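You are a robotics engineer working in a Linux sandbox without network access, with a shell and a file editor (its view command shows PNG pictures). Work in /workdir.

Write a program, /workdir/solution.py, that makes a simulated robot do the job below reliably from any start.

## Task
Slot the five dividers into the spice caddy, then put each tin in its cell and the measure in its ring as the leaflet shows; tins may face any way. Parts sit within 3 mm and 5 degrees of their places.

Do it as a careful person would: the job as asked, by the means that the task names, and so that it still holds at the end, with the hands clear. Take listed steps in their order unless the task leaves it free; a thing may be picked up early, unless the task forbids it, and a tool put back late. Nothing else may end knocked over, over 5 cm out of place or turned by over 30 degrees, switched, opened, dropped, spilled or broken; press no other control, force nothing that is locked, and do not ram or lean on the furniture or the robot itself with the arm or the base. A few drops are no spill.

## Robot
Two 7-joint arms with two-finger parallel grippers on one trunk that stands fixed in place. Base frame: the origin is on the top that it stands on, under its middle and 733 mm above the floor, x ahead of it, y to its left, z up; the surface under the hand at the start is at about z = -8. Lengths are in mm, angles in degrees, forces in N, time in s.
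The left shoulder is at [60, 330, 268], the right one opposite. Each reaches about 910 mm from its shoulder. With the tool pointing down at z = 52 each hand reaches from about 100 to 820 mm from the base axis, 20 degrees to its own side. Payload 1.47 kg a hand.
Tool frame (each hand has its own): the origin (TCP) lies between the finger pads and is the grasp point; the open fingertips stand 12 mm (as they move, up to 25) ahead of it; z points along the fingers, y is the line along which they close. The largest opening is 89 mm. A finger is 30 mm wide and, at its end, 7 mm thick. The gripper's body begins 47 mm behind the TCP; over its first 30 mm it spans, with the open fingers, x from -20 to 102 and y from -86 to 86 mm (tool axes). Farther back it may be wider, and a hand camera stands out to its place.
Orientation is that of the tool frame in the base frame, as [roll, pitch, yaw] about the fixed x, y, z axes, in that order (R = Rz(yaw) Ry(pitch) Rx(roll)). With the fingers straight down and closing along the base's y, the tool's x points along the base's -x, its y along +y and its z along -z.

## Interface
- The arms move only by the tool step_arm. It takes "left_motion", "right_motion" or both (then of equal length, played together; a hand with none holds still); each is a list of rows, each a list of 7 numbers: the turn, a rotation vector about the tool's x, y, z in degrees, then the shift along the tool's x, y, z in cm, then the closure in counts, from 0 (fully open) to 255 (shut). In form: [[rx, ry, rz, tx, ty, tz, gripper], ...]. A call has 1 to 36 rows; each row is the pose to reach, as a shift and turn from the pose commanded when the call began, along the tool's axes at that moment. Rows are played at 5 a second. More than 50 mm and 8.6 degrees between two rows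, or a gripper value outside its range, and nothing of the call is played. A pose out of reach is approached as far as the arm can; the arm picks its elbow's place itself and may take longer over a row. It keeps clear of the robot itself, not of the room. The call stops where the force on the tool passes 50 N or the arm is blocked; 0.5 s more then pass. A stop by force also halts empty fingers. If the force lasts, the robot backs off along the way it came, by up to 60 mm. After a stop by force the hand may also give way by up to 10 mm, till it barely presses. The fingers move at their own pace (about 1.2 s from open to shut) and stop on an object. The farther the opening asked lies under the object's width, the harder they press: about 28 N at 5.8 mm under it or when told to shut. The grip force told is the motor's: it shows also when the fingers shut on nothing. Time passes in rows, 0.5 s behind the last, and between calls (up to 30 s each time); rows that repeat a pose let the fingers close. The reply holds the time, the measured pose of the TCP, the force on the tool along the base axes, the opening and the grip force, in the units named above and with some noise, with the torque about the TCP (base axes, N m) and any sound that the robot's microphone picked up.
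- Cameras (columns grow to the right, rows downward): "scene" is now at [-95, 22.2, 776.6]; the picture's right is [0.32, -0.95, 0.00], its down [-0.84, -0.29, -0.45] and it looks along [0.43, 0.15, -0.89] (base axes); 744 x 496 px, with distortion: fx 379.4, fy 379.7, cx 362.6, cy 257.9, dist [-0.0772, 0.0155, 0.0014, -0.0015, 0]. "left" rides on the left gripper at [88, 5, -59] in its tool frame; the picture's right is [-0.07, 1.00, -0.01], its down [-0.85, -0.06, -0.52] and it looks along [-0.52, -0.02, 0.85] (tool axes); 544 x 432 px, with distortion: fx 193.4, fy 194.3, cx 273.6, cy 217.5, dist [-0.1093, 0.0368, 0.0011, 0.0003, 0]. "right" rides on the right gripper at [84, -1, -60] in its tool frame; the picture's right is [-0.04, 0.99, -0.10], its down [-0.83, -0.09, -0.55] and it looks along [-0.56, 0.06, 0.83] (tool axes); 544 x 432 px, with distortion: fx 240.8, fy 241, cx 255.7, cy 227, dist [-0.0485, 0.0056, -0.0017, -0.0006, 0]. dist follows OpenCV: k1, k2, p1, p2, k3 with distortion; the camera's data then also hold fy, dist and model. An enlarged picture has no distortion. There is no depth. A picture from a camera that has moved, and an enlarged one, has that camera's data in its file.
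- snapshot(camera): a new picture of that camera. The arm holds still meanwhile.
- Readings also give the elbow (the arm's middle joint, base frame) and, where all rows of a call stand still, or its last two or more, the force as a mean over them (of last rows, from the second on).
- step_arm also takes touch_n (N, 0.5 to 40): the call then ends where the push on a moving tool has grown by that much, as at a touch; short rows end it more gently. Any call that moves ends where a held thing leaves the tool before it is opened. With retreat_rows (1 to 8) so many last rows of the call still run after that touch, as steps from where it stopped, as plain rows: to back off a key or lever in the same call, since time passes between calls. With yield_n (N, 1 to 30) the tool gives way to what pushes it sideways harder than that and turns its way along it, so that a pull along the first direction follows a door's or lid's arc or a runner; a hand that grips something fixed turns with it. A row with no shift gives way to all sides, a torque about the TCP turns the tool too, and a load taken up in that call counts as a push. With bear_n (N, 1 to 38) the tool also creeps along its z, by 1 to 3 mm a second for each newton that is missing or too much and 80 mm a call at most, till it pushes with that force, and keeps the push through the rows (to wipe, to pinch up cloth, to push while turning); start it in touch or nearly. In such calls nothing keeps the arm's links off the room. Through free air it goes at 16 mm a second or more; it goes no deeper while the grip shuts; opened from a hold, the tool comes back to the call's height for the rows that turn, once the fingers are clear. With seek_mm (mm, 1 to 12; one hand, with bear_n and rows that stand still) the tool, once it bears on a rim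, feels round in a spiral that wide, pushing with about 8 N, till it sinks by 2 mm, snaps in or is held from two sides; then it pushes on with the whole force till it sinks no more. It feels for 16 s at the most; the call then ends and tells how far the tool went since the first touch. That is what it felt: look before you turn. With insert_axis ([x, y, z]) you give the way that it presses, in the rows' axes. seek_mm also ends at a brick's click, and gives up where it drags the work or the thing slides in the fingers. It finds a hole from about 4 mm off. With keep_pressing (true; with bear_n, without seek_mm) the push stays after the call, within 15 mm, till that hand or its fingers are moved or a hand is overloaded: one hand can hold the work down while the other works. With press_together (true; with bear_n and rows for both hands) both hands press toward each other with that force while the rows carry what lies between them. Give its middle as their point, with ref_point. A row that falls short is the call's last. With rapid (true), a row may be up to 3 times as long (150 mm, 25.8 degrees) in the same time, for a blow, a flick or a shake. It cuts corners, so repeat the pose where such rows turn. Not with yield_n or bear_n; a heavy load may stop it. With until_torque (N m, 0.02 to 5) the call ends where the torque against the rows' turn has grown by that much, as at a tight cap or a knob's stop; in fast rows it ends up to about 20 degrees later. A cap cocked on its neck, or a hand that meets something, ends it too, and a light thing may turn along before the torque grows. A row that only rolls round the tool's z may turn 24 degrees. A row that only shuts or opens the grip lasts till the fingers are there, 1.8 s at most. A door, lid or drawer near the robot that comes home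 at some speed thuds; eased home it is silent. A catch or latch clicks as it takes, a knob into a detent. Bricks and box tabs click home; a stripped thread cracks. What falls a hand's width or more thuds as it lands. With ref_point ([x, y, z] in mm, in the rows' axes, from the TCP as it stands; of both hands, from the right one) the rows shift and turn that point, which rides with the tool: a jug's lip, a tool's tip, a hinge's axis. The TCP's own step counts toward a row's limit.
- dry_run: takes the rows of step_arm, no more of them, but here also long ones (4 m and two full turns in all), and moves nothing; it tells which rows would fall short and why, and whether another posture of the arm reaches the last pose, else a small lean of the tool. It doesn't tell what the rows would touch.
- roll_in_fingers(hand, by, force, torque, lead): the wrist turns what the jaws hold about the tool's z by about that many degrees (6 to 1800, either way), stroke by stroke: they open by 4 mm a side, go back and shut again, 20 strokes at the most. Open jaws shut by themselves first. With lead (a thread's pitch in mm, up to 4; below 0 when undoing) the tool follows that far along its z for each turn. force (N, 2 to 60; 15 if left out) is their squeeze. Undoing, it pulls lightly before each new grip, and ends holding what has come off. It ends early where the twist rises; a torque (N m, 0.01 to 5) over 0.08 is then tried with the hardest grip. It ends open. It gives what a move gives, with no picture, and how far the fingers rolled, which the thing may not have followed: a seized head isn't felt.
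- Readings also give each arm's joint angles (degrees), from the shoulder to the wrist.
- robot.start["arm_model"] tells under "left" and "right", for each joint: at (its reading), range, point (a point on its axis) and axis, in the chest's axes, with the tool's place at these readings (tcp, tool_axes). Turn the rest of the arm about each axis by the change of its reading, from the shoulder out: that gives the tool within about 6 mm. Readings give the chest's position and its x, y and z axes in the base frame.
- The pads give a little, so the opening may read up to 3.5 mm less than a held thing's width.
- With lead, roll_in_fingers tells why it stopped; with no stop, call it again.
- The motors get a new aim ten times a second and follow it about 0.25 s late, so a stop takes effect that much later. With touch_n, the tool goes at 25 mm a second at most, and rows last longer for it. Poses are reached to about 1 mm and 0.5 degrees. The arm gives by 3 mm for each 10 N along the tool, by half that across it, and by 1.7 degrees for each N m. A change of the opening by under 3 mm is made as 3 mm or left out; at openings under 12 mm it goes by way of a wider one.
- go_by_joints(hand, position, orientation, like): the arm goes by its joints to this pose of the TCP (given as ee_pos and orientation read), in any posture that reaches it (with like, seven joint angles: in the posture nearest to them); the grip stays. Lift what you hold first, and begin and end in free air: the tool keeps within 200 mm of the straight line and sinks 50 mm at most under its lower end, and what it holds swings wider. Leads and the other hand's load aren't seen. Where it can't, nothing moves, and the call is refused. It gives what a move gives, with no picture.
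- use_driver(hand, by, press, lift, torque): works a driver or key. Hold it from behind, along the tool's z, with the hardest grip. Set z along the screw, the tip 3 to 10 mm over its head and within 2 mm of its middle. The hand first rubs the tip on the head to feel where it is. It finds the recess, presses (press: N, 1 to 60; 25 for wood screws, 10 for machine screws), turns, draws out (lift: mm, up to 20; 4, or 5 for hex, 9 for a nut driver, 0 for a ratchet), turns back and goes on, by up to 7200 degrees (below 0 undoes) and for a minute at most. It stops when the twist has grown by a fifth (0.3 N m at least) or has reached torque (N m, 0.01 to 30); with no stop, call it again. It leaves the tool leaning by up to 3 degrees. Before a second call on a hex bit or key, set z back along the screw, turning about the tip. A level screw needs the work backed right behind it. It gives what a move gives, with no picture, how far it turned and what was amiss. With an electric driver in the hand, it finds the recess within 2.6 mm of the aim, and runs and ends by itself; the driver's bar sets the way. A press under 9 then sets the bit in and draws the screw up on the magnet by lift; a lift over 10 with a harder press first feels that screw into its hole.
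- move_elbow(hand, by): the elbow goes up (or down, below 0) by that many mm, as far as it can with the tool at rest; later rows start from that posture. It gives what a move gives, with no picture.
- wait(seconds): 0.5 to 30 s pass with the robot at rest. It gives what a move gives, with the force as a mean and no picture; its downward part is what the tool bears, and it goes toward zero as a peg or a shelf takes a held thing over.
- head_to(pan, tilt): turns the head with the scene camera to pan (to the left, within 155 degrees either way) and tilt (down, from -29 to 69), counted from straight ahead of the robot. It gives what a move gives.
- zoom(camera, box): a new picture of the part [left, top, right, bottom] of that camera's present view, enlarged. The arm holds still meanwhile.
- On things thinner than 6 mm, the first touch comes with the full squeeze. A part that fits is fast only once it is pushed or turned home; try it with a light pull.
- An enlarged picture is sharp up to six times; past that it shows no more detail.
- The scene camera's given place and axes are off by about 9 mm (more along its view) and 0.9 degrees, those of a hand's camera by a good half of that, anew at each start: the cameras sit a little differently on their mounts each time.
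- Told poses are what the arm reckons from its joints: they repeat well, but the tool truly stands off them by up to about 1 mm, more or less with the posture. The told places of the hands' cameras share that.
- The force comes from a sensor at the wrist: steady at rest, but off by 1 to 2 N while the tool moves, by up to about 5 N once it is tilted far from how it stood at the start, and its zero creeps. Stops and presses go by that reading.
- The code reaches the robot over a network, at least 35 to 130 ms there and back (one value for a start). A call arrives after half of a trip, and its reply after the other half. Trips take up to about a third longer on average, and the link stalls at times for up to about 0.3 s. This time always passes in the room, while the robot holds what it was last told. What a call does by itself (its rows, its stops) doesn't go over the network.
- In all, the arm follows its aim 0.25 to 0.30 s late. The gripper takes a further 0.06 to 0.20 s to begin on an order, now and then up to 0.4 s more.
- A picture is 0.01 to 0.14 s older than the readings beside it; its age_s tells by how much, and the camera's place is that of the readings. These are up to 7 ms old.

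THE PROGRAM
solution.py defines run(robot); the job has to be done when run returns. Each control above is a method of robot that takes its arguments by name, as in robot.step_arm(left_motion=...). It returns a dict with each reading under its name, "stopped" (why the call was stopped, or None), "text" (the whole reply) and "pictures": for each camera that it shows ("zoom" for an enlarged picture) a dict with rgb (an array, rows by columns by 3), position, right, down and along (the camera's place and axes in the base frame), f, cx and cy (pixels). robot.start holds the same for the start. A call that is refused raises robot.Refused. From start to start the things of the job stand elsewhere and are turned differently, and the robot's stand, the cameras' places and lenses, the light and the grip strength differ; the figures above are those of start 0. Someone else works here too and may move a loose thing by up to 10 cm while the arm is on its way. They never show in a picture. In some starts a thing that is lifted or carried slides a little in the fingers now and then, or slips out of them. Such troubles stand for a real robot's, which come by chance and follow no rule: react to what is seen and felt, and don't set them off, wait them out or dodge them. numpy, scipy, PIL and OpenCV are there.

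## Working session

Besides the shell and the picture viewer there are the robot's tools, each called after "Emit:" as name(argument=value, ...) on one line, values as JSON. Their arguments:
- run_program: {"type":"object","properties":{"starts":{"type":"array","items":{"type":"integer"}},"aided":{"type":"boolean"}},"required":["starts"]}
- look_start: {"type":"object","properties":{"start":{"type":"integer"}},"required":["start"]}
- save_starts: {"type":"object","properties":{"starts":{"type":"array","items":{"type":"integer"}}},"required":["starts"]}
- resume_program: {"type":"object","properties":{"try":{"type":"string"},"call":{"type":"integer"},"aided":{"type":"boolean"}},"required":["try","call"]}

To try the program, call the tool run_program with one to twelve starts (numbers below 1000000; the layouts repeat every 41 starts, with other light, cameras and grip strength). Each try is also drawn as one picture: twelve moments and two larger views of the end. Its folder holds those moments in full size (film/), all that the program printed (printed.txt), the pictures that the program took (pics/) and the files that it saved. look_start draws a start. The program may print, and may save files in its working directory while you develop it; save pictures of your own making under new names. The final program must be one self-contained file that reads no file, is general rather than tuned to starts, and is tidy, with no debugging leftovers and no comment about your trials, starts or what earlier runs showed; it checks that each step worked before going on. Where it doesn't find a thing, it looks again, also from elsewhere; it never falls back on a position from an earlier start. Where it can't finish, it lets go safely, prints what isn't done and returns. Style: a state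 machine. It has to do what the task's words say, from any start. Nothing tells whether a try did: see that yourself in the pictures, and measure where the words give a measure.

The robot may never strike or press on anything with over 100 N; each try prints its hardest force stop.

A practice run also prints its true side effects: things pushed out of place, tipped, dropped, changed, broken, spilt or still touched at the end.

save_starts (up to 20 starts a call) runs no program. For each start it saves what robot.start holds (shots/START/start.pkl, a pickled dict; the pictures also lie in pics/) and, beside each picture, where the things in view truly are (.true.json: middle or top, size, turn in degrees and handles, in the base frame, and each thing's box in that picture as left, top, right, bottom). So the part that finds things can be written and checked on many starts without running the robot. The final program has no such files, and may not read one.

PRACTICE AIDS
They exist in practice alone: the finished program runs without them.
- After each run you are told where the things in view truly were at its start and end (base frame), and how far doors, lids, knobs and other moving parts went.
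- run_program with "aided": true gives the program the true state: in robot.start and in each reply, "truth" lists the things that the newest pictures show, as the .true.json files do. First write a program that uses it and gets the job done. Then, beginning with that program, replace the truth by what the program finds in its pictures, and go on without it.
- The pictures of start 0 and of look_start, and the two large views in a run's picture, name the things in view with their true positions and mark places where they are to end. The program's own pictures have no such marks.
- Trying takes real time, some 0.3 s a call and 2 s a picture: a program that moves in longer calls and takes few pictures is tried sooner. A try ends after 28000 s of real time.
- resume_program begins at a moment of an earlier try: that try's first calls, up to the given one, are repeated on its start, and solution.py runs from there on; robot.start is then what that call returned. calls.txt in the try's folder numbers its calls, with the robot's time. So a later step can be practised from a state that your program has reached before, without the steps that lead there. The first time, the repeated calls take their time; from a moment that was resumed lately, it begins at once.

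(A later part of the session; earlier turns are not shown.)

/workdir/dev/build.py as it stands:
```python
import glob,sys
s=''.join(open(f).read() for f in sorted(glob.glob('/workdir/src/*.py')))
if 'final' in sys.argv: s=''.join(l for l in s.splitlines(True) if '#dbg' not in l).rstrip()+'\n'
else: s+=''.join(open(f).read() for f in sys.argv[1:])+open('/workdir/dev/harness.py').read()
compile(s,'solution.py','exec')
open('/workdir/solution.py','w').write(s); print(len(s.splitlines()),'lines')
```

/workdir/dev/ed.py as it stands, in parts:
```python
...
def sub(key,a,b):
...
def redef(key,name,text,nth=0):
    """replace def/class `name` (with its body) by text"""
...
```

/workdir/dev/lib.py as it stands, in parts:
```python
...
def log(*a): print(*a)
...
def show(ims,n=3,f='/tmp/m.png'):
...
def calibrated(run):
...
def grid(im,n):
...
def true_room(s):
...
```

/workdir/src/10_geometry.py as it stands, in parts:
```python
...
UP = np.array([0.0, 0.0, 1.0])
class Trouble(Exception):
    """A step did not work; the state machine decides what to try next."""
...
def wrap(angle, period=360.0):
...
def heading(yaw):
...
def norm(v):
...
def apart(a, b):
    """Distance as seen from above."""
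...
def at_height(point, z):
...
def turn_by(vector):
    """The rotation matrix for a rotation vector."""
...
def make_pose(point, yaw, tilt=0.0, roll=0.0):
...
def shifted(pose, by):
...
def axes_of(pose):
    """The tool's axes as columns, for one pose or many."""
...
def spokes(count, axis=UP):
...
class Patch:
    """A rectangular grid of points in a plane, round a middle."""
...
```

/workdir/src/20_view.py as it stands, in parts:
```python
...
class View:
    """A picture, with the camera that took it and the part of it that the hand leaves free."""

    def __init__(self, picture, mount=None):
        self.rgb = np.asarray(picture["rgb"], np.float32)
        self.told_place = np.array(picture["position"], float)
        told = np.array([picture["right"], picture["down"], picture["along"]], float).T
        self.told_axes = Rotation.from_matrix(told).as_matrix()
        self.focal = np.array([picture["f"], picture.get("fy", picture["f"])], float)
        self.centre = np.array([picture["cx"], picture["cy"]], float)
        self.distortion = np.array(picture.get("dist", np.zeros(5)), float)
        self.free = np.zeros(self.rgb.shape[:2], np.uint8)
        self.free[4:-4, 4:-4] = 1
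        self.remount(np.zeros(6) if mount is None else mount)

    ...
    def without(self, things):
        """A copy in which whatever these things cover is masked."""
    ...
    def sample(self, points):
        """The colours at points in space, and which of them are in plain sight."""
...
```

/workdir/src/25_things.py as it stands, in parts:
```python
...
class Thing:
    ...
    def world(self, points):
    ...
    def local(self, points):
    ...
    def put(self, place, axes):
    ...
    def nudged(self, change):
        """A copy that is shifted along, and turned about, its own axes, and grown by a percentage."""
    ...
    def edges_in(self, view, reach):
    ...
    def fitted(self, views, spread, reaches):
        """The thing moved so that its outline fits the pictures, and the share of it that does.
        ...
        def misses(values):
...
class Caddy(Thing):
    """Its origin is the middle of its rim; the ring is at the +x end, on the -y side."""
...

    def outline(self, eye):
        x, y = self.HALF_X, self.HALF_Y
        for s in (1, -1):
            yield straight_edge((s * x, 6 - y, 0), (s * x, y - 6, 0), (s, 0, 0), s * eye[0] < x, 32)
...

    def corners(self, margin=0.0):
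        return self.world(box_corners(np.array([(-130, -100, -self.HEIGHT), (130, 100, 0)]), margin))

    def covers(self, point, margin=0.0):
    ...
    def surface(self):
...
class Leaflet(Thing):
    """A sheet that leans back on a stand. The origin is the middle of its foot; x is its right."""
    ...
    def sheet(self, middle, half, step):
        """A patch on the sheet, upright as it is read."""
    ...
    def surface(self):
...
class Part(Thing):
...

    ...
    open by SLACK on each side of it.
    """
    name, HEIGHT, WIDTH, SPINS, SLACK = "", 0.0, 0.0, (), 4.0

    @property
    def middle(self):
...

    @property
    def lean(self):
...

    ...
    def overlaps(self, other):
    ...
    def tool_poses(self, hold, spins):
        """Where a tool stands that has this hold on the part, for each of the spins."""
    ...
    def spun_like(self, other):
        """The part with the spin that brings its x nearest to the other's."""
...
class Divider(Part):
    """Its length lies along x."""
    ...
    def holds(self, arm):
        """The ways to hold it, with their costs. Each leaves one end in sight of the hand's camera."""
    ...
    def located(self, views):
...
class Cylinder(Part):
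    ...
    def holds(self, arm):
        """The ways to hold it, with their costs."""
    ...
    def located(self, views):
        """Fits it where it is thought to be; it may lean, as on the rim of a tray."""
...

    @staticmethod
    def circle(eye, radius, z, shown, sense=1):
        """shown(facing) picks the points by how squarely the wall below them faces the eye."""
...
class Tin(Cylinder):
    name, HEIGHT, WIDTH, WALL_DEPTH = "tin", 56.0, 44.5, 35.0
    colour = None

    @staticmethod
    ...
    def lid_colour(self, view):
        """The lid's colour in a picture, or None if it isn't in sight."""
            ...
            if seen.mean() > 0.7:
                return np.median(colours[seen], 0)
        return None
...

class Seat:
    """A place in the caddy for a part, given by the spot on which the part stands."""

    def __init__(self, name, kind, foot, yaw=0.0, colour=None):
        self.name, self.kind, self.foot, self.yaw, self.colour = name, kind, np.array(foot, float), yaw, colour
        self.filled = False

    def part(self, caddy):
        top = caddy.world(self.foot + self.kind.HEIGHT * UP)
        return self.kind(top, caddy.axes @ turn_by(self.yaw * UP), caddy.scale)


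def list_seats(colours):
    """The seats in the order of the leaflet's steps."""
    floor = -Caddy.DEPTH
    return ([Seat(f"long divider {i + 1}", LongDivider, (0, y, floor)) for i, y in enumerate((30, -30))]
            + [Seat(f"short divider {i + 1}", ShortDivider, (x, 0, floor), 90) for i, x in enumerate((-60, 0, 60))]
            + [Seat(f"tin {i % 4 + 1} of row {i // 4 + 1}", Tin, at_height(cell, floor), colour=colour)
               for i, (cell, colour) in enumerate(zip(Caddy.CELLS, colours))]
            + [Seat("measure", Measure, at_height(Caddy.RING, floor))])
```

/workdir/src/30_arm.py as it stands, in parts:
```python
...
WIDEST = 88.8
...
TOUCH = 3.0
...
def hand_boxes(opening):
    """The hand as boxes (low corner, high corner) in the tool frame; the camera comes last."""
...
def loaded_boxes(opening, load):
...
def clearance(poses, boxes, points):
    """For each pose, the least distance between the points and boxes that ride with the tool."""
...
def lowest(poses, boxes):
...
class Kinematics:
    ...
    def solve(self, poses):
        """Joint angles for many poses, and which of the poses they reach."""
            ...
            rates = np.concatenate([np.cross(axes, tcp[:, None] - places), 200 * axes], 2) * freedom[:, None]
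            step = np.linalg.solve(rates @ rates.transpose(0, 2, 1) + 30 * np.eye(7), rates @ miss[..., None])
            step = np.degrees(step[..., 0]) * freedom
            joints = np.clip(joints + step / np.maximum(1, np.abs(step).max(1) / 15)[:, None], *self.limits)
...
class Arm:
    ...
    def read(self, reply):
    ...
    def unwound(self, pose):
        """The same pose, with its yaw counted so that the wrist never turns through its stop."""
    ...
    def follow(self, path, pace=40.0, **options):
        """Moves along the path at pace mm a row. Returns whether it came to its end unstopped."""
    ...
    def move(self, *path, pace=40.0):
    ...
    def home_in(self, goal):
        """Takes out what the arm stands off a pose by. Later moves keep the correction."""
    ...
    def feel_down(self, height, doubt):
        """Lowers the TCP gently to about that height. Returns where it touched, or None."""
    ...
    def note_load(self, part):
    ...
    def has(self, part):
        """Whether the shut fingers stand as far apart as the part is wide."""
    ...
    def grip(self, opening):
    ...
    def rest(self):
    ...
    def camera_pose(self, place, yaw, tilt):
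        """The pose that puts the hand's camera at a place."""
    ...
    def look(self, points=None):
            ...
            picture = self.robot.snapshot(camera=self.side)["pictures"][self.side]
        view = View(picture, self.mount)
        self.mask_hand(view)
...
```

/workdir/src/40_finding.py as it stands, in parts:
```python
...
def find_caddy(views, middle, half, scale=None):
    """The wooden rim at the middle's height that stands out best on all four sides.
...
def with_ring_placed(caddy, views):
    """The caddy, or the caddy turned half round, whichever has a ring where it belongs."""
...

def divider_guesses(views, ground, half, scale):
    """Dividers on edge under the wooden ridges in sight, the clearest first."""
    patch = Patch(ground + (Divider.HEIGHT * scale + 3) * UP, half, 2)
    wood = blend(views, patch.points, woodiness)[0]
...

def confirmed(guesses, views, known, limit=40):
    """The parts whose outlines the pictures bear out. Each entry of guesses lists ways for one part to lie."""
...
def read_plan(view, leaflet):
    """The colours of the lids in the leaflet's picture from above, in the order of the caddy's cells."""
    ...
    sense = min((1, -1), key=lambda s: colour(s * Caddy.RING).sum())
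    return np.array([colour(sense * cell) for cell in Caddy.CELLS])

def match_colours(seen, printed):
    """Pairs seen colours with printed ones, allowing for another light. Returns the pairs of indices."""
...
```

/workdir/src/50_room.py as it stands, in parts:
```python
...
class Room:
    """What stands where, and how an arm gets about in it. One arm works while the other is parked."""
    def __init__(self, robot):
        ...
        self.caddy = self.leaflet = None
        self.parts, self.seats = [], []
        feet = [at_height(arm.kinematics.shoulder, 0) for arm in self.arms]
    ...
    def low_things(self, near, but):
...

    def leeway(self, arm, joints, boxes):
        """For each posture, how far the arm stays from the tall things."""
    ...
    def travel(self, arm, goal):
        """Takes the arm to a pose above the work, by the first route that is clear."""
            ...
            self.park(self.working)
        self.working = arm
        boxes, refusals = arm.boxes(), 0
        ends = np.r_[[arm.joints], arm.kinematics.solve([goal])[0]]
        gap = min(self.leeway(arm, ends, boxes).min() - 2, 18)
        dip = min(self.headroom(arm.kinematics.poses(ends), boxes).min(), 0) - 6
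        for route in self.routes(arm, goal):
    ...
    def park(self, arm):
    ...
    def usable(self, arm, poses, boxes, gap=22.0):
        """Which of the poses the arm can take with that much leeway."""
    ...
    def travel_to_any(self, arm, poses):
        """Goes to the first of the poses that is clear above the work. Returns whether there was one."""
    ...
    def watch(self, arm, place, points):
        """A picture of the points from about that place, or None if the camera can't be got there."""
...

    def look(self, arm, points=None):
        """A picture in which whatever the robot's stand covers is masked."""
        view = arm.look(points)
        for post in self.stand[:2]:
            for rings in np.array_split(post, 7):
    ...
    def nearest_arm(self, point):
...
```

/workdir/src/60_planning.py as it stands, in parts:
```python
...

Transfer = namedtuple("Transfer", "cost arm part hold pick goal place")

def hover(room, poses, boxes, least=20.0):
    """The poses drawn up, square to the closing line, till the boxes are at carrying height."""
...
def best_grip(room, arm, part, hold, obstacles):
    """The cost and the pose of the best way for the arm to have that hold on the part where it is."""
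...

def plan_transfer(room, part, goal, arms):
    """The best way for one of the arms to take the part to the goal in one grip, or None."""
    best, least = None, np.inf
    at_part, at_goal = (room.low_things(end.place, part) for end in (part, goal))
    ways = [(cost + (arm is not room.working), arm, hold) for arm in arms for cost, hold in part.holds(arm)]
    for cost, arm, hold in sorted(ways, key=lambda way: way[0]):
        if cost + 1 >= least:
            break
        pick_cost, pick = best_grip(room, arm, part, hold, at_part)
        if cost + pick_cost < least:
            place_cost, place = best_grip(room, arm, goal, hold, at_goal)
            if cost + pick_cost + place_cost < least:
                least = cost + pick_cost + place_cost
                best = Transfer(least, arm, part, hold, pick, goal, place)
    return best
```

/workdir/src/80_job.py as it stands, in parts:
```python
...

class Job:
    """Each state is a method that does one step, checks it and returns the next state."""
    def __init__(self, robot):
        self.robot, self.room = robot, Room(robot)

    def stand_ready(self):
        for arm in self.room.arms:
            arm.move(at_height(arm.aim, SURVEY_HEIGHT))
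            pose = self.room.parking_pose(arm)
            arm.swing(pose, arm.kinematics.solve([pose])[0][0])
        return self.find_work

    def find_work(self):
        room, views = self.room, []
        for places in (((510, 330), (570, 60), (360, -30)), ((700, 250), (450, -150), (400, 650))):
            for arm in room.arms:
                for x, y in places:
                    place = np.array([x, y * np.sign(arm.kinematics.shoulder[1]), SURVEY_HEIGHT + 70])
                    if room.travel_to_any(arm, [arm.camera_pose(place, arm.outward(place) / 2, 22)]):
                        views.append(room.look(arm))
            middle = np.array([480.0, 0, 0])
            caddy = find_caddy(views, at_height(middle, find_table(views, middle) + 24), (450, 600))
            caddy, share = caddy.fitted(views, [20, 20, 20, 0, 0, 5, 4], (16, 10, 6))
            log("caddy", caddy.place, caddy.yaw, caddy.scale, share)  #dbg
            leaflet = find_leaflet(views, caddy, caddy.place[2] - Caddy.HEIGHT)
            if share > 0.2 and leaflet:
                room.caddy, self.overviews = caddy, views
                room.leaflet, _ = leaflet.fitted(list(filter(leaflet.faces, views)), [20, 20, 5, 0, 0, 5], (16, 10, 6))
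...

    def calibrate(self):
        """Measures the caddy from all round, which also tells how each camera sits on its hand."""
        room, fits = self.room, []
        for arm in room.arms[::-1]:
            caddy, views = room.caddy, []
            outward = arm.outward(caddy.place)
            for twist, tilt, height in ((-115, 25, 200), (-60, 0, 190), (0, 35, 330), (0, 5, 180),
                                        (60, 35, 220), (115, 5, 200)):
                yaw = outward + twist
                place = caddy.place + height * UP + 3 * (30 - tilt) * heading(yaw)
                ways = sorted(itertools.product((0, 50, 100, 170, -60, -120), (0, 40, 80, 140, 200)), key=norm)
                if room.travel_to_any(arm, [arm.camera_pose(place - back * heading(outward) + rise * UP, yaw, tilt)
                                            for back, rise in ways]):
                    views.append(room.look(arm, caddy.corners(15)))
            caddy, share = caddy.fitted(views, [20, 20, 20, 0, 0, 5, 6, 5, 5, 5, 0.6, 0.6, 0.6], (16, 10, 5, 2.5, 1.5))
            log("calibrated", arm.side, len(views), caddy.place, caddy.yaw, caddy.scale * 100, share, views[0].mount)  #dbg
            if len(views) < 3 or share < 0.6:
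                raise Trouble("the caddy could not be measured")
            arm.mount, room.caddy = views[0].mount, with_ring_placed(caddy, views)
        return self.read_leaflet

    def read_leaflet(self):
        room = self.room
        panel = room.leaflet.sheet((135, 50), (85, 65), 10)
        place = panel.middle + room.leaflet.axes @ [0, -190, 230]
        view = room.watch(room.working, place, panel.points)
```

```bash
cd /workdir && python3 - <<'EOF'
exec(open('/workdir/dev/lib.py').read())
room=true_room(37); room.seats[0].filled=room.seats[1].filled=True
p=[p for p in room.parts if 'short' in p.true][0]; goal=room.seats[2].part(room.caddy); print(goal.place,goal.yaw,p.place,p.yaw)
a=room.arms[1]
for c,h in p.holds(a):
    P=a.unwound(goal.tool_poses(h,goal.SPINS)); J,ok=a.kinematics.solve(P); i=np.argmin(np.abs(J[:,6])+1000*~ok)
    if c<5: print(round(c,1),P[i],ok[i],J[i].round(),room.leeway(a,J,hand_boxes(12))[i].round(),clearance(P,hand_boxes(12),room.low_things(goal.place,p))[i].round(1),np.round(best_grip(room,a,p,h,room.low_things(p.place,p))[0],1))
print(a.kinematics.limits)
EOF
```

```text
[ 731.41  -78.65 -148.13] -80.00000000000001 [ 664.   -451.   -150.53] 6.000000000000001
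0.0 [ 731.41  -78.65 -141.01  100.      0.     -0.  ] False [ 21.  88.  -0.  32.  -0.  60. -79.] 40.0 12.9 8.8
0.4 [ 729.98  -70.5  -141.01  100.      0.     -0.  ] False [ 21.  89.  -0.  32.  -0.  61. -79.] 40.0 4.6 8.0
2.7 [ 721.72  -23.69 -141.01  100.      0.     -0.  ] False [ 25.  98.  -0.  32.  -0.  69. -75.] -16.0 6.7 5.6
3.1 [ 720.29  -15.55 -141.01  100.      0.     -0.  ] False [ 25.  99.  -0.  32.  -0.  71. -75.] -28.0 13.9 5.1
2.3 [ 731.41  -78.65 -134.01  100.      0.     -0.  ] False [ 21.  88.  -0.  32.  -0.  61. -79.] 40.0 12.9 4.4
2.7 [ 729.98  -70.5  -134.01  100.      0.     -0.  ] False [ 21.  88.  -0.  32.  -0.  61. -79.] 40.0 4.6 4.2
1.5 [ 732.07  -82.36 -140.2   100.     12.     -0.  ] False [ 17.  86.   0.  37.  14.  56. -91.] 40.0 10.3 8.8
1.9 [ 730.63  -74.22 -140.2   100.     12.     -0.  ] False [ 18.  91.   0.  32.  14.  60. -89.] 40.0 3.8 8.4
4.2 [ 722.38  -27.4  -140.2   100.     12.     -0.  ] False [ 21.  89.   0.  32.  14.  59. -86.] 40.0 4.2 5.6
4.6 [ 720.94  -19.26 -140.2   100.     12.     -0.  ] False [ 22.  95.   0.  32.  13.  63. -84.] 17.0 12.3 5.3
3.8 [ 732.07  -82.36 -133.2   100.     12.     -0.  ] False [ 17.  88.   0.  33.  14.  58. -90.] 40.0 11.7 6.6
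4.2 [ 730.63  -74.22 -133.2   100.     12.     -0.  ] False [ 18.  87.   0.  34.  14.  58. -90.] 40.0 3.7 7.2
1.5 [ 730.76  -74.93 -140.2   100.    -12.     -0.  ] False [ 24.  99.  -0.  32. -12.  74. -72.] -29.0 10.3 8.6
1.9 [ 729.32  -66.79 -140.2   100.    -12.     -0.  ] False [ 25.  97.  -0.  32. -12.  73. -71.] -8.0 2.2 8.0
4.2 [ 721.07  -19.98 -140.2   100.    -12.     -0.  ] False [ 29. 102.  -0.  32. -11.  81. -69.] -64.0 5.9 inf
4.6 [ 719.63  -11.84 -140.2   100.    -12.     -0.  ] False [ 29. 102.  -0.  32. -11.  82. -69.] -66.0 10.4 inf
3.8 [ 730.76  -74.93 -133.2   100.    -12.     -0.  ] False [ 24.  98.  -0.  32. -12.  74. -72.] -20.0 11.7 6.0
4.2 [ 729.32  -66.79 -133.2   100.    -12.     -0.  ] False [ 25.  99.  -0.  32. -12.  75. -72.] -33.0 3.6 5.1
3.0 [ 732.69  -85.91 -140.17  100.     24.     -0.  ] False [  13.   89.    0.   34.   28.   59. -102.] 40.0 7.0 9.3
3.4 [ 731.26  -77.76 -140.17  100.     24.     -0.  ] False [  14.   88.    0.   35.   28.   58. -101.] 40.0 4.1 8.4
3.0 [ 730.13  -71.38 -140.17  100.    -24.     -0.  ] False [ 29. 104.  -0.  32. -23.  86. -68.] -78.0 7.0 11.4
3.4 [ 728.7   -63.24 -140.17  100.    -24.     -0.  ] False [ 29. 100.  -0.  32. -23.  84. -67.] -41.0 -0.6 11.9
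4.5 [ 733.26  -89.14 -141.47  100.     36.     -0.  ] False [   9.  101.    0.   32.   38.   69. -106.] -41.0 2.9 inf
4.9 [ 731.83  -81.   -141.47  100.     36.     -0.  ] False [  10.  101.    0.   32.   39.   69. -106.] -40.0 4.1 inf
[[-169.  -48. -169.   32. -169.  -89. -169.]
 [ 169.  112.  169.  175.  169.  172.  169.]]
```

```bash
cd /workdir && cat > /tmp/e.py <<'EOF'
exec(open('/workdir/dev/ed.py').read())
sub('30','''            step = np.linalg.solve(rates @ rates.transpose(0, 2, 1) + 30 * np.eye(7), rates @ miss[..., None])
''','''            damping = (10 + 40 * norm(miss))[:, None, None] * np.eye(7)
            step = np.linalg.solve(rates @ rates.transpose(0, 2, 1) + damping, rates @ miss[..., None])
''')
EOF
cat > /tmp/t.py <<'EOF'
exec(open('/workdir/dev/lib.py').read())
room=true_room(37); a=room.arms[1]; rng=np.random.default_rng(0); n=3000
r=rng.uniform(100,830,n); b=rng.uniform(-60,90,n)
P=np.c_[at_height(a.kinematics.shoulder+r[:,None]*heading(b),rng.uniform(-150,300,n)),b+rng.uniform(-120,120,n),rng.uniform(-40,50,n),np.zeros(n)]
t=time.time(); ok=a.kinematics.solve(P)[1]; print(ok.sum(),ok[r>690].sum(),ok[r<250].sum(),time.time()-t)
for z in(-140,-60,50):
  print(z,[max(r for r in range(600,860) if a.kinematics.solve([make_pose(at_height(a.kinematics.shoulder+[r,0,0],z),tw,ti)])[1][0]) for tw,ti in((0,0),(80,12),(80,24),(0,24))])
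EOF
python3 /tmp/t.py; python3 /tmp/e.py; python3 /tmp/t.py;  python3 dev/simplan.py 37
```

```text
1968 157 203 0.23523712158203125
-140 [702, 707, 706, 780]
-60 [717, 723, 724, 802]
50 [722, 729, 732, 816]
1992 156 204 0.2344043254852295
-140 [702, 707, 706, 780]
-60 [717, 723, 724, 802]
50 [722, 729, 732, 816]
37 r0@30 r0@30 NONE(r>l) r0@0 r0@0 r12 r0 r0 l12 r24 l24 l12 l0 l24 l12 5s
```

```bash
cd /workdir && python3 - <<'EOF'
exec(open('/workdir/dev/lib.py').read())
class Ring(Thing):
    tone=warm_lightness
    def outline(s,eye): yield Cylinder.circle(eye,20,0,lambda f:(f<0.03)&(spokes(36)[:,0]>-0.5))
ims=[]
for run in('009_start10','009_start13','009_start28'):
    arms,L,cad=calibrated(run); end=[int(l[1:].split()[0]) for l in open(f'/workdir/runs/{run}/log.txt') if '] calibrated' in l]
    for side in cad:
        V=[l() for c,l in L.items() if 17<c<=end[1] and l.side==side]; c=with_ring_placed(cad[side],V)
        r,sh=Ring(c.world(Caddy.RING),c.axes,c.scale).fitted(V,[3,3,3,0,0,0,5],(3,2,1.5)); print(run,side,c.local(r.place),20*r.scale/c.scale,sh)
        if run!='009_start13':
          for v in V[:4]:
            P=Patch(c.world([149,-60,-16]),30,0.2,c.axes[:,0]*c.scale,-c.axes[:,1]*c.scale); ims.append(grid(v.sample(P.points)[0],25))
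show(ims[:10],5)
EOF
```

```text
ring 114.49104
ring 26.950386
009_start10 right [148.98 -59.81 -15.25] 20.055019833893034 0.898989898989899
ring 95.82842
ring 19.779217
009_start10 left [149.64 -60.35 -16.82] 20.2456262240103 0.8809523809523809
ring 8.636942
ring 112.15059
009_start13 right [149.55 -60.07 -16.36] 20.11190578439577 0.9797979797979798
ring 72.59407
ring 21.378437
009_start13 left [149.02 -59.75 -15.39] 20.09955039917755 0.9672131147540983
ring 0.07244682
ring 99.19814
009_start28 right [149.19 -59.99 -15.65] 20.083197993334007 0.9882352941176471
ring 87.78795
ring 7.87621
009_start28 left [149.   -59.85 -15.44] 20.06889543432171 0.9868421052631579
```

View /tmp/m.png

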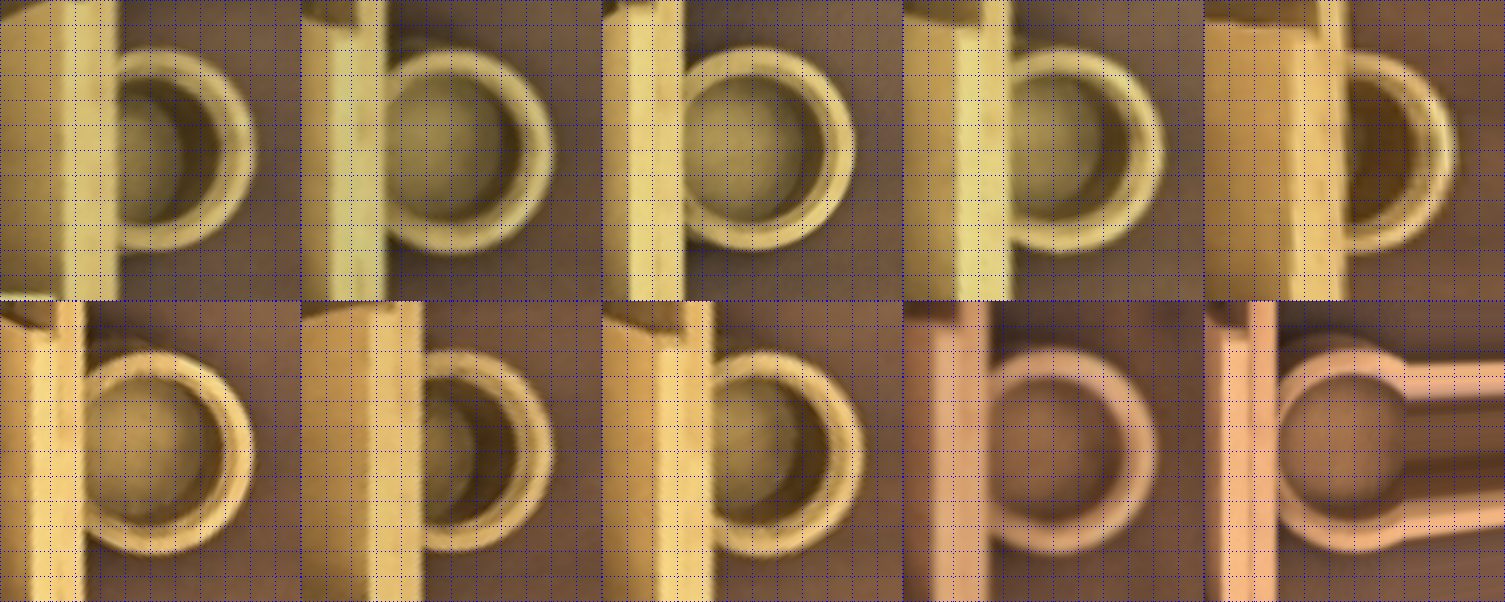

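```bash
cd /workdir && cat > /tmp/e.py <<'EOF'
exec(open('/workdir/dev/ed.py').read())
redef('25','Seat','''
class Seat:
    """A place in the caddy that a step of the leaflet fills. foot is the spot on which the part stands."""

    def __init__(self, step, name, kind, foot, yaw=0.0, colour=None):
        self.step, self.name, self.kind, self.colour = step, name, kind, colour
        self.foot, self.yaw = at_height([*foot[:2], 0], -Caddy.DEPTH), yaw
        self.filled = False

    def part(self, caddy):
        top = caddy.world(self.foot + self.kind.HEIGHT * UP)
        return self.kind(top, caddy.axes @ turn_by(self.yaw * UP), caddy.scale)


class Spot:
    """A place outside the caddy where a part has stood, so that another can stand there for a while."""

    def __init__(self, part):
        self.kind, self.former = type(part), part.put(part.place, np.eye(3))

    def part(self, caddy):
        return self.former
''')
redef('25','list_seats','''
def list_seats(colours):
    return ([Seat(1, f"long divider {i + 1}", LongDivider, (0, y)) for i, y in enumerate((30, -30))]
            + [Seat(2, f"short divider {i + 1}", ShortDivider, (x, 0), 90) for i, x in enumerate((-60, 0, 60))]
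            + [Seat(3 + i // 4, f"tin {i % 4 + 1} of row {i // 4 + 1}", Tin, cell, colour=colour)
               for i, (cell, colour) in enumerate(zip(Caddy.CELLS, colours))]
            + [Seat(6, "measure", Measure, Caddy.RING)])
''')
sub('25','''    name, HEIGHT, WIDTH, SPINS, SLACK = "", 0.0, 0.0, (), 4.0
''','''    name, HEIGHT, WIDTH, SPINS, SLACK = "", 0.0, 0.0, (), 4.0
    colour = None
''')
sub('25','''WALL_DEPTH = "tin", 56.0, 44.5, 35.0
    colour = None
''','''WALL_DEPTH = "tin", 56.0, 44.5, 35.0
''')
sub('25','return np.median(colours[seen], 0)','return np.median(colours[seen], 0) / view.tint')
sub('25','''    def outline(self, eye):
        x, y, z = self.HALF, self.WIDTH / 2, self.HEIGHT
''','''    def located_in_hand(self, view):
        return self.fitted([view], [5, 1.5, 1, 0, 0.5, 1], (10, 4, 2))

    def outline(self, eye):
        x, y, z = self.HALF, self.WIDTH / 2, self.HEIGHT
''')
sub('25','''    @staticmethod
    def circle(''','''    def located_in_hand(self, view):
        return self.fitted([view], [4, 1.5, 3, 0, 3], (8, 4, 2))

    @staticmethod
    def circle(''')
sub('20','def __init__(self, picture, mount=None):\n        self.rgb = np.asarray(picture["rgb"], np.float32)','def __init__(self, picture, mount=None, tint=1.0):\n        self.rgb, self.tint = np.asarray(picture["rgb"], np.float32), tint')
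sub('30','view = View(picture, self.mount)','view = View(picture, self.mount, self.tint)')
sub('40','return np.array([colour(sense * cell) for cell in Caddy.CELLS])','return np.array([colour(sense * cell) for cell in Caddy.CELLS]) / view.tint')
redef('40','confirmed','''
def confirmed(guesses, views, known, plausible, limit=40):
    """The parts whose outlines the pictures bear out. Each entry of guesses lists ways for one part to lie."""
    def fresh(part):
        return plausible(part) and not any(part.overlaps(other) for other in known + found)

    found = []
    for ways in itertools.islice((ways for ways in guesses if fresh(ways[0])), limit):
        if len(ways) > 3:
            ways = sorted(ways, key=lambda way: -sum(way.edges_in(view, 3)[1].found.sum() for view in views))[:3]
        part, share = max((way.located(views) for way in ways), key=lambda fit: fit[1])
        if share > 0.5: log("   found", part.name, part.middle, part.lean, share, fresh(part))  #dbg
        if share > 0.66 and fresh(part):
            found.append(part)
    return found
''')
sub('60','Transfer = namedtuple("Transfer", "cost arm part hold pick goal place")','Transfer = namedtuple("Transfer", "cost arm part hold pick goal place")')
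redef('60','plan_transfer','''
def plan_transfer(room, part, goal, arms):
    """The best way for one of the arms to take the part to a seat or spot in one grip, or None."""
    best, least, placed = None, np.inf, goal.part(room.caddy)
    at_part, at_goal = (room.low_things(end.place, part) for end in (part, placed))
    ways = [(cost + (arm is not room.working), arm, hold) for arm in arms for cost, hold in part.holds(arm)]
    for cost, arm, hold in sorted(ways, key=lambda way: way[0]):
        if cost + 1 >= least:
            break
        pick_cost, pick = best_grip(room, arm, part, hold, at_part)
        if cost + pick_cost < least:
            place_cost, place = best_grip(room, arm, placed, hold, at_goal)
            if cost + pick_cost + place_cost < least:
                least = cost + pick_cost + place_cost
                best = Transfer(least, arm, part, hold, pick, goal, place)
    return best


def plan_stopover(room, part, seat=None):
    """A transfer to a free place; if a seat is given, to one from which the part can go on to it."""
    for goal in room.spots + [other for other in room.seats if not other.filled]:
        placed = goal.part(room.caddy)
        if goal.kind is type(part) and not room.in_the_way(placed):
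            transfer = plan_transfer(room, part, goal, room.arms)
            if transfer and (seat is None or plan_transfer(room, placed, seat, room.arms)):
                return transfer
    return None


def plan_for(room, seat):
    """The next transfer toward filling the seat, or None."""
    parts, intruders = room.parts_for(seat), room.in_the_way(seat.part(room.caddy))
    for intruder in intruders:
        if intruder not in parts:
            return plan_stopover(room, intruder)
    for plan in (lambda part: plan_transfer(room, part, seat, room.arms), lambda part: plan_stopover(room, part, seat)):
        transfers = list(filter(None, map(plan, intruders or parts)))
        if transfers:
            return min(transfers, key=lambda transfer: transfer.cost)
    return None
''')
sub('50','self.parts, self.seats = [], []','self.parts, self.seats, self.spots = [], [], []')
sub('50','''    def leeway(''','''    def loose(self, kind):
        return [part for part in self.parts if isinstance(part, kind)]

    def empty_seats(self, kind=Part):
        return [seat for seat in self.seats if not seat.filled and issubclass(seat.kind, kind)]

    def lacks(self, kind):
        return len(self.loose(kind)) < len(self.empty_seats(kind))

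    def parts_for(self, seat):
        parts, seats = self.loose(seat.kind), self.empty_seats(seat.kind)
        if seat.colour is None or not parts:
            return parts
        pairs = match_colours([part.colour for part in parts], [other.colour for other in seats])
        return [parts[i] for i, j in pairs if seats[j] is seat]

    def in_the_way(self, placed):
        """The loose parts that take up some of a placed part's room."""
        tree = cKDTree(placed.surface())
        return [part for part in self.parts if tree.query(part.surface())[0].min() < 4]

    def leeway(''')
sub('50','''    def look(self, arm, points=None):''','''    def overlook(self, arm, point, yaw, height):
        """Takes the arm's camera over a point of the caddy, with about that yaw."""
        inner = np.array([Caddy.HALF_X - 35, Caddy.HALF_Y - 35, 0])
        place = self.caddy.world(np.clip(self.caddy.local(point), -inner, inner)) + height * UP
        inward = -heading(arm.outward(place))
        ways = sorted(itertools.product((0, 40, -40, 90, -90, 150), (0, 50, 110), (0, 30, -30, 70, -70), (0, -15, 15)),
                      key=lambda way: np.abs(way).sum())
        poses = [arm.camera_pose(place + back * inward + rise * UP, yaw + turn, 20 + tilt) for back, rise, turn, tilt in ways]
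        if not (self.travel_to_any(arm, poses[:10]) or self.travel_to_any(arm, poses[10:])):
            raise Trouble(f"the {arm.side} hand can't get a view of the caddy")

    def look(self, arm, points=None):''')
sub('50','''        self.working = arm
        boxes, refusals = arm.boxes(), 0
''','''        self.working = arm
        if norm(arm.unwound(goal) - arm.aim) < 0.5:
            return
        boxes, refusals = arm.boxes(), 0
''')
EOF
python3 /tmp/e.py
cat > src/70_looking.py <<'EOF'
# ---------------------------------------------------------------- keeping track of things

KINDS = LongDivider, ShortDivider, Tin, Measure


def plausible(room, part):
    """Whether a part can rest where it seems to, and is not a picture or a piece of the caddy."""
    points, caddy = part.surface(), room.caddy
    x, y, _ = room.leaflet.local(part.middle)
    if abs(x) < Leaflet.HALF and y > 0 or not -7 < points[:, 2].min() - room.table < 45:
        return False
    if apart(room.nearest_arm(part.middle).kinematics.shoulder, part.middle) < 75:
        return False
    if isinstance(part, Divider):
        return not caddy.covers(part.middle, 3) or caddy.covers(part.middle, -14)
    if apart(part.place, caddy.world(Caddy.RING)) < 20 and part.place[2] < caddy.place[2] + 3:
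        return False
    return not 30 < part.lean < 60 or caddy.covers(part.middle, 20)


def scan(room, middle, turn):
    """Looks at the work top round a point from three sides, and notes the parts that are there."""
    arm, ground, scale = room.nearest_arm(middle), at_height(middle, room.table), room.caddy.scale
    points = Patch(ground + 40 * UP, 260, 40).points
    arm.grip(WIDEST)
    views = [room.watch(arm, ground + 380 * UP + 130 * heading(arm.outward(middle) + turn + side), points)
             for side in (-120, 0, 120)]
    views = list(filter(None, views))
    if not views:
        return
    room.parts = [part for part in room.parts if np.abs(part.middle - ground).max() > 260]
    searches = [(Tin, standing_guesses), (Measure, standing_guesses), (Divider, divider_guesses),
                (Tin, lying_guesses), (Measure, lying_guesses)]
    for kind, guesses in searches:
        if room.lacks(kind):
            room.parts += confirmed(guesses(kind, views, ground, 330, scale), views, room.parts + room.seated(),
                                    lambda part: plausible(room, part))
    for tin in room.loose(Tin):
        if tin.colour is None:
            colours = [colour for colour in map(tin.lid_colour, views) if colour is not None]
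            if colours:
                tin.colour = np.median(colours, 0)
            else:
                room.parts.remove(tin)
    log("scanned", ground, len(views), [len(room.loose(kind)) for kind in KINDS])  #dbg


def fit_caddy(room, view, hiding):
    """Fits the caddy to a picture in which some things hide parts of it. Returns whether it was in its place."""
    view = view.without(hiding + [part for part in room.seated() if isinstance(part, Cylinder)])
    caddy, share = room.caddy.fitted([view], [8, 8, 1, 0, 0, 3], (8, 4, 2, 1.5))
    log("   caddy", room.caddy.local(caddy.place), wrap(caddy.yaw - room.caddy.yaw), share, caddy.sides_borne_out(view))  #dbg
    if share > 0.55 and min(caddy.sides_borne_out(view)) >= 8:
        room.caddy = caddy
    return room.caddy is caddy


def relocate_caddy(room, arm):
    """Looks for the caddy from high above, as it may have been moved."""
    for turn in (0, 60, -60):
        former = room.caddy
        room.overlook(arm, former.place, arm.outward(former.place) + turn, 330)
        hiding = [arm.carried()] if arm.load else []
        view = room.look(arm, former.corners(110))
        if fit_caddy(room, view, hiding):
            return
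        caddy = find_caddy([view.without(hiding)], former.place, 320, former.scale)
        room.caddy = caddy.put(caddy.place, turn_by(UP * (former.yaw + wrap(caddy.yaw - former.yaw, 180))))
        log("   caddy sought", room.caddy.place, room.caddy.yaw)  #dbg
        if fit_caddy(room, view, hiding):
            return
        room.caddy = former
    raise Trouble("the caddy is not to be found")


EOF
cat > /tmp/e.py <<'EOF'
exec(open('/workdir/dev/ed.py').read())
sub('25','''    def corners(self, margin=0.0):''','''    def sides_borne_out(self, view):
        """How many points of its ends, and how many of its long sides, the picture shows in their places."""
        points, edges = self.edges_in(view, 1.5)
        good = points[edges.found][np.abs(edges.misses(self.world(points))) < 1]
        ends = np.sum(np.abs(good[:, 0]) == self.HALF_X)
        return ends, len(good) - ends

    def corners(self, margin=0.0):''')
sub('40','def divider_guesses(views, ground, half, scale):','def divider_guesses(family, views, ground, half, scale):')
sub('40','patch = Patch(ground + (Divider.HEIGHT * scale + 3) * UP, half, 2)','patch = Patch(ground + (family.HEIGHT * scale + 3) * UP, half, 2)')
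sub('80','''        self.robot, self.room = robot, Room(robot)
''','''        self.robot, self.room = robot, Room(robot)
        self.seat = self.transfer = None
        self.setbacks = 0

    def run(self):
        state = self.stand_ready
        while state:
            log(state.__name__)  #dbg
            try:
                state = state()
            except (Trouble, self.robot.Refused) as trouble:
                log("TROUBLE", trouble)  #dbg
                self.setbacks += 1
                if self.setbacks > PATIENCE:
                    print(f"Giving up: {trouble}.")
                    state = None
                elif self.room.seats:
                    state = self.recover
        left = [seat.name for seat in self.room.empty_seats()] if self.room.seats else ["everything"]
        print("Not done: " + ", ".join(left) if left else "The caddy is complete.")
''')
sub('80','class Job:','PATIENCE = 3\n\n\nclass Job:')
sub('80','room.caddy, self.overviews = caddy, views','room.caddy = caddy')
redef('80','calibrate','''
    def calibrate(self):
        """Measures the caddy from all round and feels its floor, which also tells how each camera sits."""
        room = self.room
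        for arm in room.arms[::-1]:
            caddy, views = room.caddy, []
            outward = arm.outward(caddy.place)
            arm.grip(WIDEST)
            for twist, tilt, height in ((-115, 25, 200), (-60, 0, 190), (0, 35, 330), (0, 5, 180),
                                        (60, 35, 220), (115, 5, 200)):
                yaw = outward + twist
                place = caddy.place + height * UP + 3 * (30 - tilt) * heading(yaw)
                ways = sorted(itertools.product((0, 50, 100, 170, -60, -120), (0, 40, 80, 140, 200)), key=norm)
                if room.travel_to_any(arm, [arm.camera_pose(place - back * heading(outward) + rise * UP, yaw, tilt)
                                            for back, rise in ways]):
                    views.append(room.look(arm, caddy.corners(15)))
            caddy, share = caddy.fitted(views, [20, 20, 20, 0, 0, 5, 6, *MOUNT_SPREAD], (16, 10, 5, 2.5, 1.5))
            log("rough", arm.side, len(views), caddy.place, caddy.yaw, caddy.scale * 100, share, views[0].mount)  #dbg
            if len(views) < 3 or share < 0.6:
                raise Trouble("the caddy could not be measured")
            room.caddy = caddy = with_ring_placed(caddy, views)
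            floor = feel_floor(room, arm)
            if floor is not None:
                caddy = caddy.put(at_height(caddy.place, floor + Caddy.DEPTH * caddy.scale), caddy.axes)
                room.caddy, share = caddy.fitted(views, [5, 5, 0, 0, 0, 1, 2, *MOUNT_SPREAD], (4, 2.5, 1.5))
            log("calibrated", arm.side, len(views), room.caddy.place, room.caddy.yaw, room.caddy.scale * 100, share, views[0].mount)  #dbg
            wood = Patch(caddy.world(-Caddy.DEPTH * UP), 40, 10).points
            arm.mount = views[0].mount
            arm.tint = np.median([view.sample(wood)[0] for view in views], (0, 1, 2)) / WOOD
            log("tint", arm.tint)  #dbg
        return self.read_leaflet
''')
redef('80','read_leaflet','''
    def read_leaflet(self):
        room = self.room
        panel = room.leaflet.sheet((135, 50), (85, 65), 10)
        for offset, arm in itertools.product(([0, -190, 230], [-90, -260, 180]), room.arms):
            view = room.watch(arm, panel.middle + room.leaflet.axes @ offset, panel.points)
            colours = read_plan(view, room.leaflet) if view else None
            if colours is not None:
                room.seats = list_seats(colours)
                return self.search
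        raise Trouble("the leaflet can't be read")

    def search(self):
        """Looks over the work top, the likeliest places first, till no part is missing."""
        room = self.room
        sides = sorted(([-350, -30, 0], [350, -30, 0]), key=lambda side: -(room.leaflet.axes @ side)[1])
        farther = [[0, -150, 0], [400, -250, 0], [-400, -250, 0], [650, 0, 0], [-650, 0, 0]]
        places = [room.caddy.place + room.leaflet.axes @ offset for offset in sides + farther]
        if self.transfer:
            places.insert(0, self.transfer.part.middle)
        for place in places:
            scan(room, place, 40 * self.setbacks)
            if not any(map(room.lacks, KINDS)):
                break
        return self.choose

    def choose(self):
        room, seats = self.room, self.room.empty_seats()
        if not seats:
            return self.finish
        source = np.mean([part.middle for part in room.loose(seats[0].kind)] or [room.caddy.place], 0)
        shoulder = room.nearest_arm(source).kinematics.shoulder
        for seat in sorted((seat for seat in seats if seat.step == seats[0].step),
                           key=lambda seat: -apart(seat.part(room.caddy).place, shoulder)):
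            transfer = plan_for(room, seat)
            if transfer:
                self.seat, self.transfer = seat, transfer
                log("PLAN", seat.name, transfer.arm.side, transfer.cost, transfer.goal is seat, transfer.pick, transfer.place)  #dbg
                return self.approach
        raise Trouble(f"no part for {seats[0].name} is in sight and in reach")

    def approach(self):
        """Takes a close look at the part, to see that it is still there and just how it stands."""
        room, (_, arm, expected, _, pick, goal, _) = self.room, self.transfer
        arm.grip(expected.opening)
        if not room.travel_to_any(arm, [hover(room, pick, arm.boxes(), rise) for rise in (70, 20)]):
            raise Trouble(f"the hand can't get above the {expected.name}")
        view = room.look(arm, expected.surface()[:, None] + 20 * spokes(4))
        part, share = expected.located([view])
        log("   close", expected.local(part.place), part.lean, share, part.colour, part.lid_colour(view) if part.colour is not None else "")  #dbg
        if share < 0.55 or apart(part.middle, expected.middle) > 10:
            raise Trouble(f"the {part.name} is not where it was")
        room.parts[room.parts.index(expected)] = part
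        self.transfer = plan_transfer(room, part, goal, [arm])
        return self.grasp if self.transfer else self.choose

    def grasp(self):
        room, (_, arm, part, hold, pick, _, _) = self.room, self.transfer
        above = hover(room, pick, loaded_boxes(part.opening, hold))
        if np.abs(arm.unwound(above) - arm.aim)[3:].max() > 20:
            room.travel(arm, above)
        near = pick + (above - pick) * min(1, 30 / (above - pick)[2])
        arm.move(near)
        if not arm.follow([pick], 5, touch_n=TOUCH):
            raise Trouble(f"the fingers met something on their way round the {part.name}")
        arm.grip(0)
        log("   grip", arm.opening, part.WIDTH * part.scale, arm.pose - pick, arm.force)  #dbg
        if not arm.has(part):
            arm.grip(part.opening)
            raise Trouble(f"the fingers missed the {part.name}")
        arm.load = hold
        room.parts.remove(part)
        if isinstance(part, Cylinder) and part.lean < 4 and not room.caddy.covers(part.place, 45):
            room.spots.append(Spot(part))
        arm.move(near, pace=12)
        arm.move(above)
        return self.carry

    def carry(self):
        """Takes the part over the caddy, and looks where the caddy stands and how the part sits in the fingers."""
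        room, (_, arm, part, _, _, goal, place) = self.room, self.transfer
        if isinstance(part, Divider):
            room.travel(arm, hover(room, shifted(place, -12 * heading(place[3])), arm.boxes()))
        else:
            room.overlook(arm, place[:3], place[3], 200)
        view = room.look(arm)
        if not arm.has(part):
            raise Trouble(f"the {part.name} has slipped out of the fingers")
        before = arm.carried()  #dbg
        carried, share = arm.carried().located_in_hand(room.look(arm, arm.carried().surface()[:, None] + 12 * spokes(4)))
        log("   in hand", before.local(carried.place), Rotation.from_matrix(before.axes.T @ carried.axes).as_rotvec(degrees=True), share, arm.opening, arm.force)  #dbg
        arm.note_load(carried)
        if not fit_caddy(room, view, [carried]):
            raise Trouble("the caddy is not where it was")
        placed = goal.part(room.caddy)
        cost, place = best_grip(room, arm, placed, arm.load, room.low_things(placed.place, part))
        log("   place", cost, place)  #dbg
        if cost == np.inf:
            raise Trouble(f"the {part.name} can't be set down as it is held")
        self.transfer = self.transfer._replace(place=place)
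        return self.slot_in if isinstance(part, Divider) else self.lower

    def slot_in(self):
        """Dips one end of the divider into its slot, slides it up to the wall and lets the other end in."""
        room, (_, arm, part, _, _, goal, _) = self.room, self.transfer
        seated = goal.part(room.caddy).spun_like(arm.carried())
        rim, dip = Caddy.DEPTH * part.scale, np.degrees(5 / part.HALF)

        def pose(ahead, rise, pitch):
            return seated.nudged(np.array([ahead + part.HEIGHT * np.radians(pitch), 0, rim + rise, 0, pitch, 0, 0])).tool_poses(arm.load, [0])[0]

        arm.move(pose(-1.5, 11, dip))
        arm.home_in(pose(-1.5, 9, dip))
        for step in (pose(-1.5, 0, dip), pose(1, 0, dip), pose(0.5, -6, 0), pose(0, -9, 0)):
            free = arm.follow([step], 2, touch_n=TOUCH + 2)
            log("   step", arm.pose - arm.unwound(step), arm.force @ axes_of(arm.pose), arm.moment @ axes_of(arm.pose))  #dbg
            arm.look()  #dbg
        return self.set_down

    def lower(self):
        room, (_, arm, _, _, _, _, place) = self.room, self.transfer
        room.travel(arm, hover(room, place, arm.boxes()))
        mouth = shifted(place, (Caddy.DEPTH + 8) * UP)
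        arm.move(mouth)
        arm.home_in(mouth)
        return self.set_down

    def set_down(self):
        room, (_, arm, part, _, _, goal, place) = self.room, self.transfer
        touched = arm.feel_down(place[2], 5)
        log("   down", touched and touched - place[2], arm.pose - place, arm.force @ axes_of(arm.pose), arm.moment @ axes_of(arm.pose))  #dbg
        if not arm.has(part) or touched is not None and touched > place[2] + 7:
            raise Trouble(f"the {part.name} did not go down into its place")
        arm.grip(part.opening)
        arm.load = None
        return self.press if isinstance(part, Divider) else self.check

    def press(self):
        """Presses the divider home with shut fingers, which also tells how high it stands."""
        room, (_, arm, part, _, _, goal, place) = self.room, self.transfer
        placed = goal.part(room.caddy)
        height = place[2] + placed.place[2] - lowest(place, hand_boxes(0))
        arm.move(at_height(arm.aim, height + 10), pace=12)
        arm.grip(0)
        touched = arm.feel_down(height, 5)
        log("   pressed", touched and touched - height, arm.force)  #dbg
        arm.move(hover(room, arm.aim, arm.boxes()))
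        arm.look()  #dbg
        if touched is None or abs(touched - height) > 3:
            raise Trouble(f"the {part.name} does not sit on the caddy's floor")
        return self.note(placed, True)

    def check(self):
        room, (_, arm, part, _, _, goal, place) = self.room, self.transfer
        arm.move(hover(room, arm.aim, arm.boxes()), pace=20)
        if goal is not self.seat:
            return self.note(goal.part(room.caddy), False)
        room.overlook(arm, place[:3], place[3], 200)
        view = room.look(arm, room.caddy.corners(25))
        if not fit_caddy(room, view, [goal.part(room.caddy)]):
            raise Trouble("the caddy is not where it was")
        placed = goal.part(room.caddy)
        seen, share = placed.located([view])
        log("   CHECK", (seen.place - placed.place) @ turn_by(UP * place[3]), seen.lean, share)  #dbg
        if share < 0.5:
            raise Trouble(f"the {part.name} is not to be seen in its place")
        return self.note(seen, apart(seen.place, placed.place) < 2.5)

    def note(self, placed, exact):
        if exact and self.transfer.goal is self.seat:
            self.seat.filled, self.setbacks = True, 0
        else:
            self.room.parts.append(self.transfer.part.put(placed.place, placed.axes))
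            self.setbacks += 1
            if self.setbacks > PATIENCE:
                raise Trouble("inexact")
        return self.choose

    def recover(self):
        room = self.room
        arm = room.working
        arm.look()  #dbg
        arm.follow([hover(room, arm.aim, arm.boxes(), 0)], 15)
        if arm.load and not arm.has(arm.load):
            arm.load = None
        relocate_caddy(room, arm)
        return self.carry if arm.load else self.search

    def finish(self):
        self.room.park(self.room.working)


def run(robot):
    Job(robot).run()
''')
sub('70','''def scan(room''','''def feel_floor(room, arm):
    """The height of the empty caddy's floor as the shut fingers feel it, or None if it is out of their reach."""
    floor, boxes = room.caddy.world(-Caddy.DEPTH * UP), hand_boxes(0)
    outward = arm.outward(floor)
    poses = np.array([make_pose(floor - back * heading(outward), outward + twist, tilt)
                      for tilt, twist, back in itertools.product((0, 12, -12, 24), (0, 60, -60), (0, 50, -50))])
    poses[:, 2] += floor[2] - lowest(poses, boxes)
    poses = poses[room.usable(arm, poses, boxes) & (clearance(poses, boxes, room.caddy.surface()) > 10)]
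    arm.grip(0)
    if not len(poses) or not room.travel_to_any(arm, hover(room, poses, boxes)):
        return None
    above = arm.aim
    lead = above[2] - lowest(above, boxes)
    arm.move(at_height(above, floor[2] + lead + 15))
    touched = arm.feel_down(floor[2] + lead, 8)
    log("floor", arm.pose, touched and touched - lead - floor[2], arm.force)  #dbg
    arm.move(above)
    return None if touched is None else touched - lead


def scan(room''')
sub('70','KINDS = ','MOUNT_SPREAD = 5, 5, 5, 0.6, 0.6, 0.6\nWOOD = np.array([200.0, 165.0, 100.0])\nKINDS = ')
sub('50','''        view = arm.look(points)
''','''        arm.rest()
        view = arm.look(points)
''')
EOF
python3 /tmp/e.py && python3 dev/build.py
```

```text
1784 lines
```

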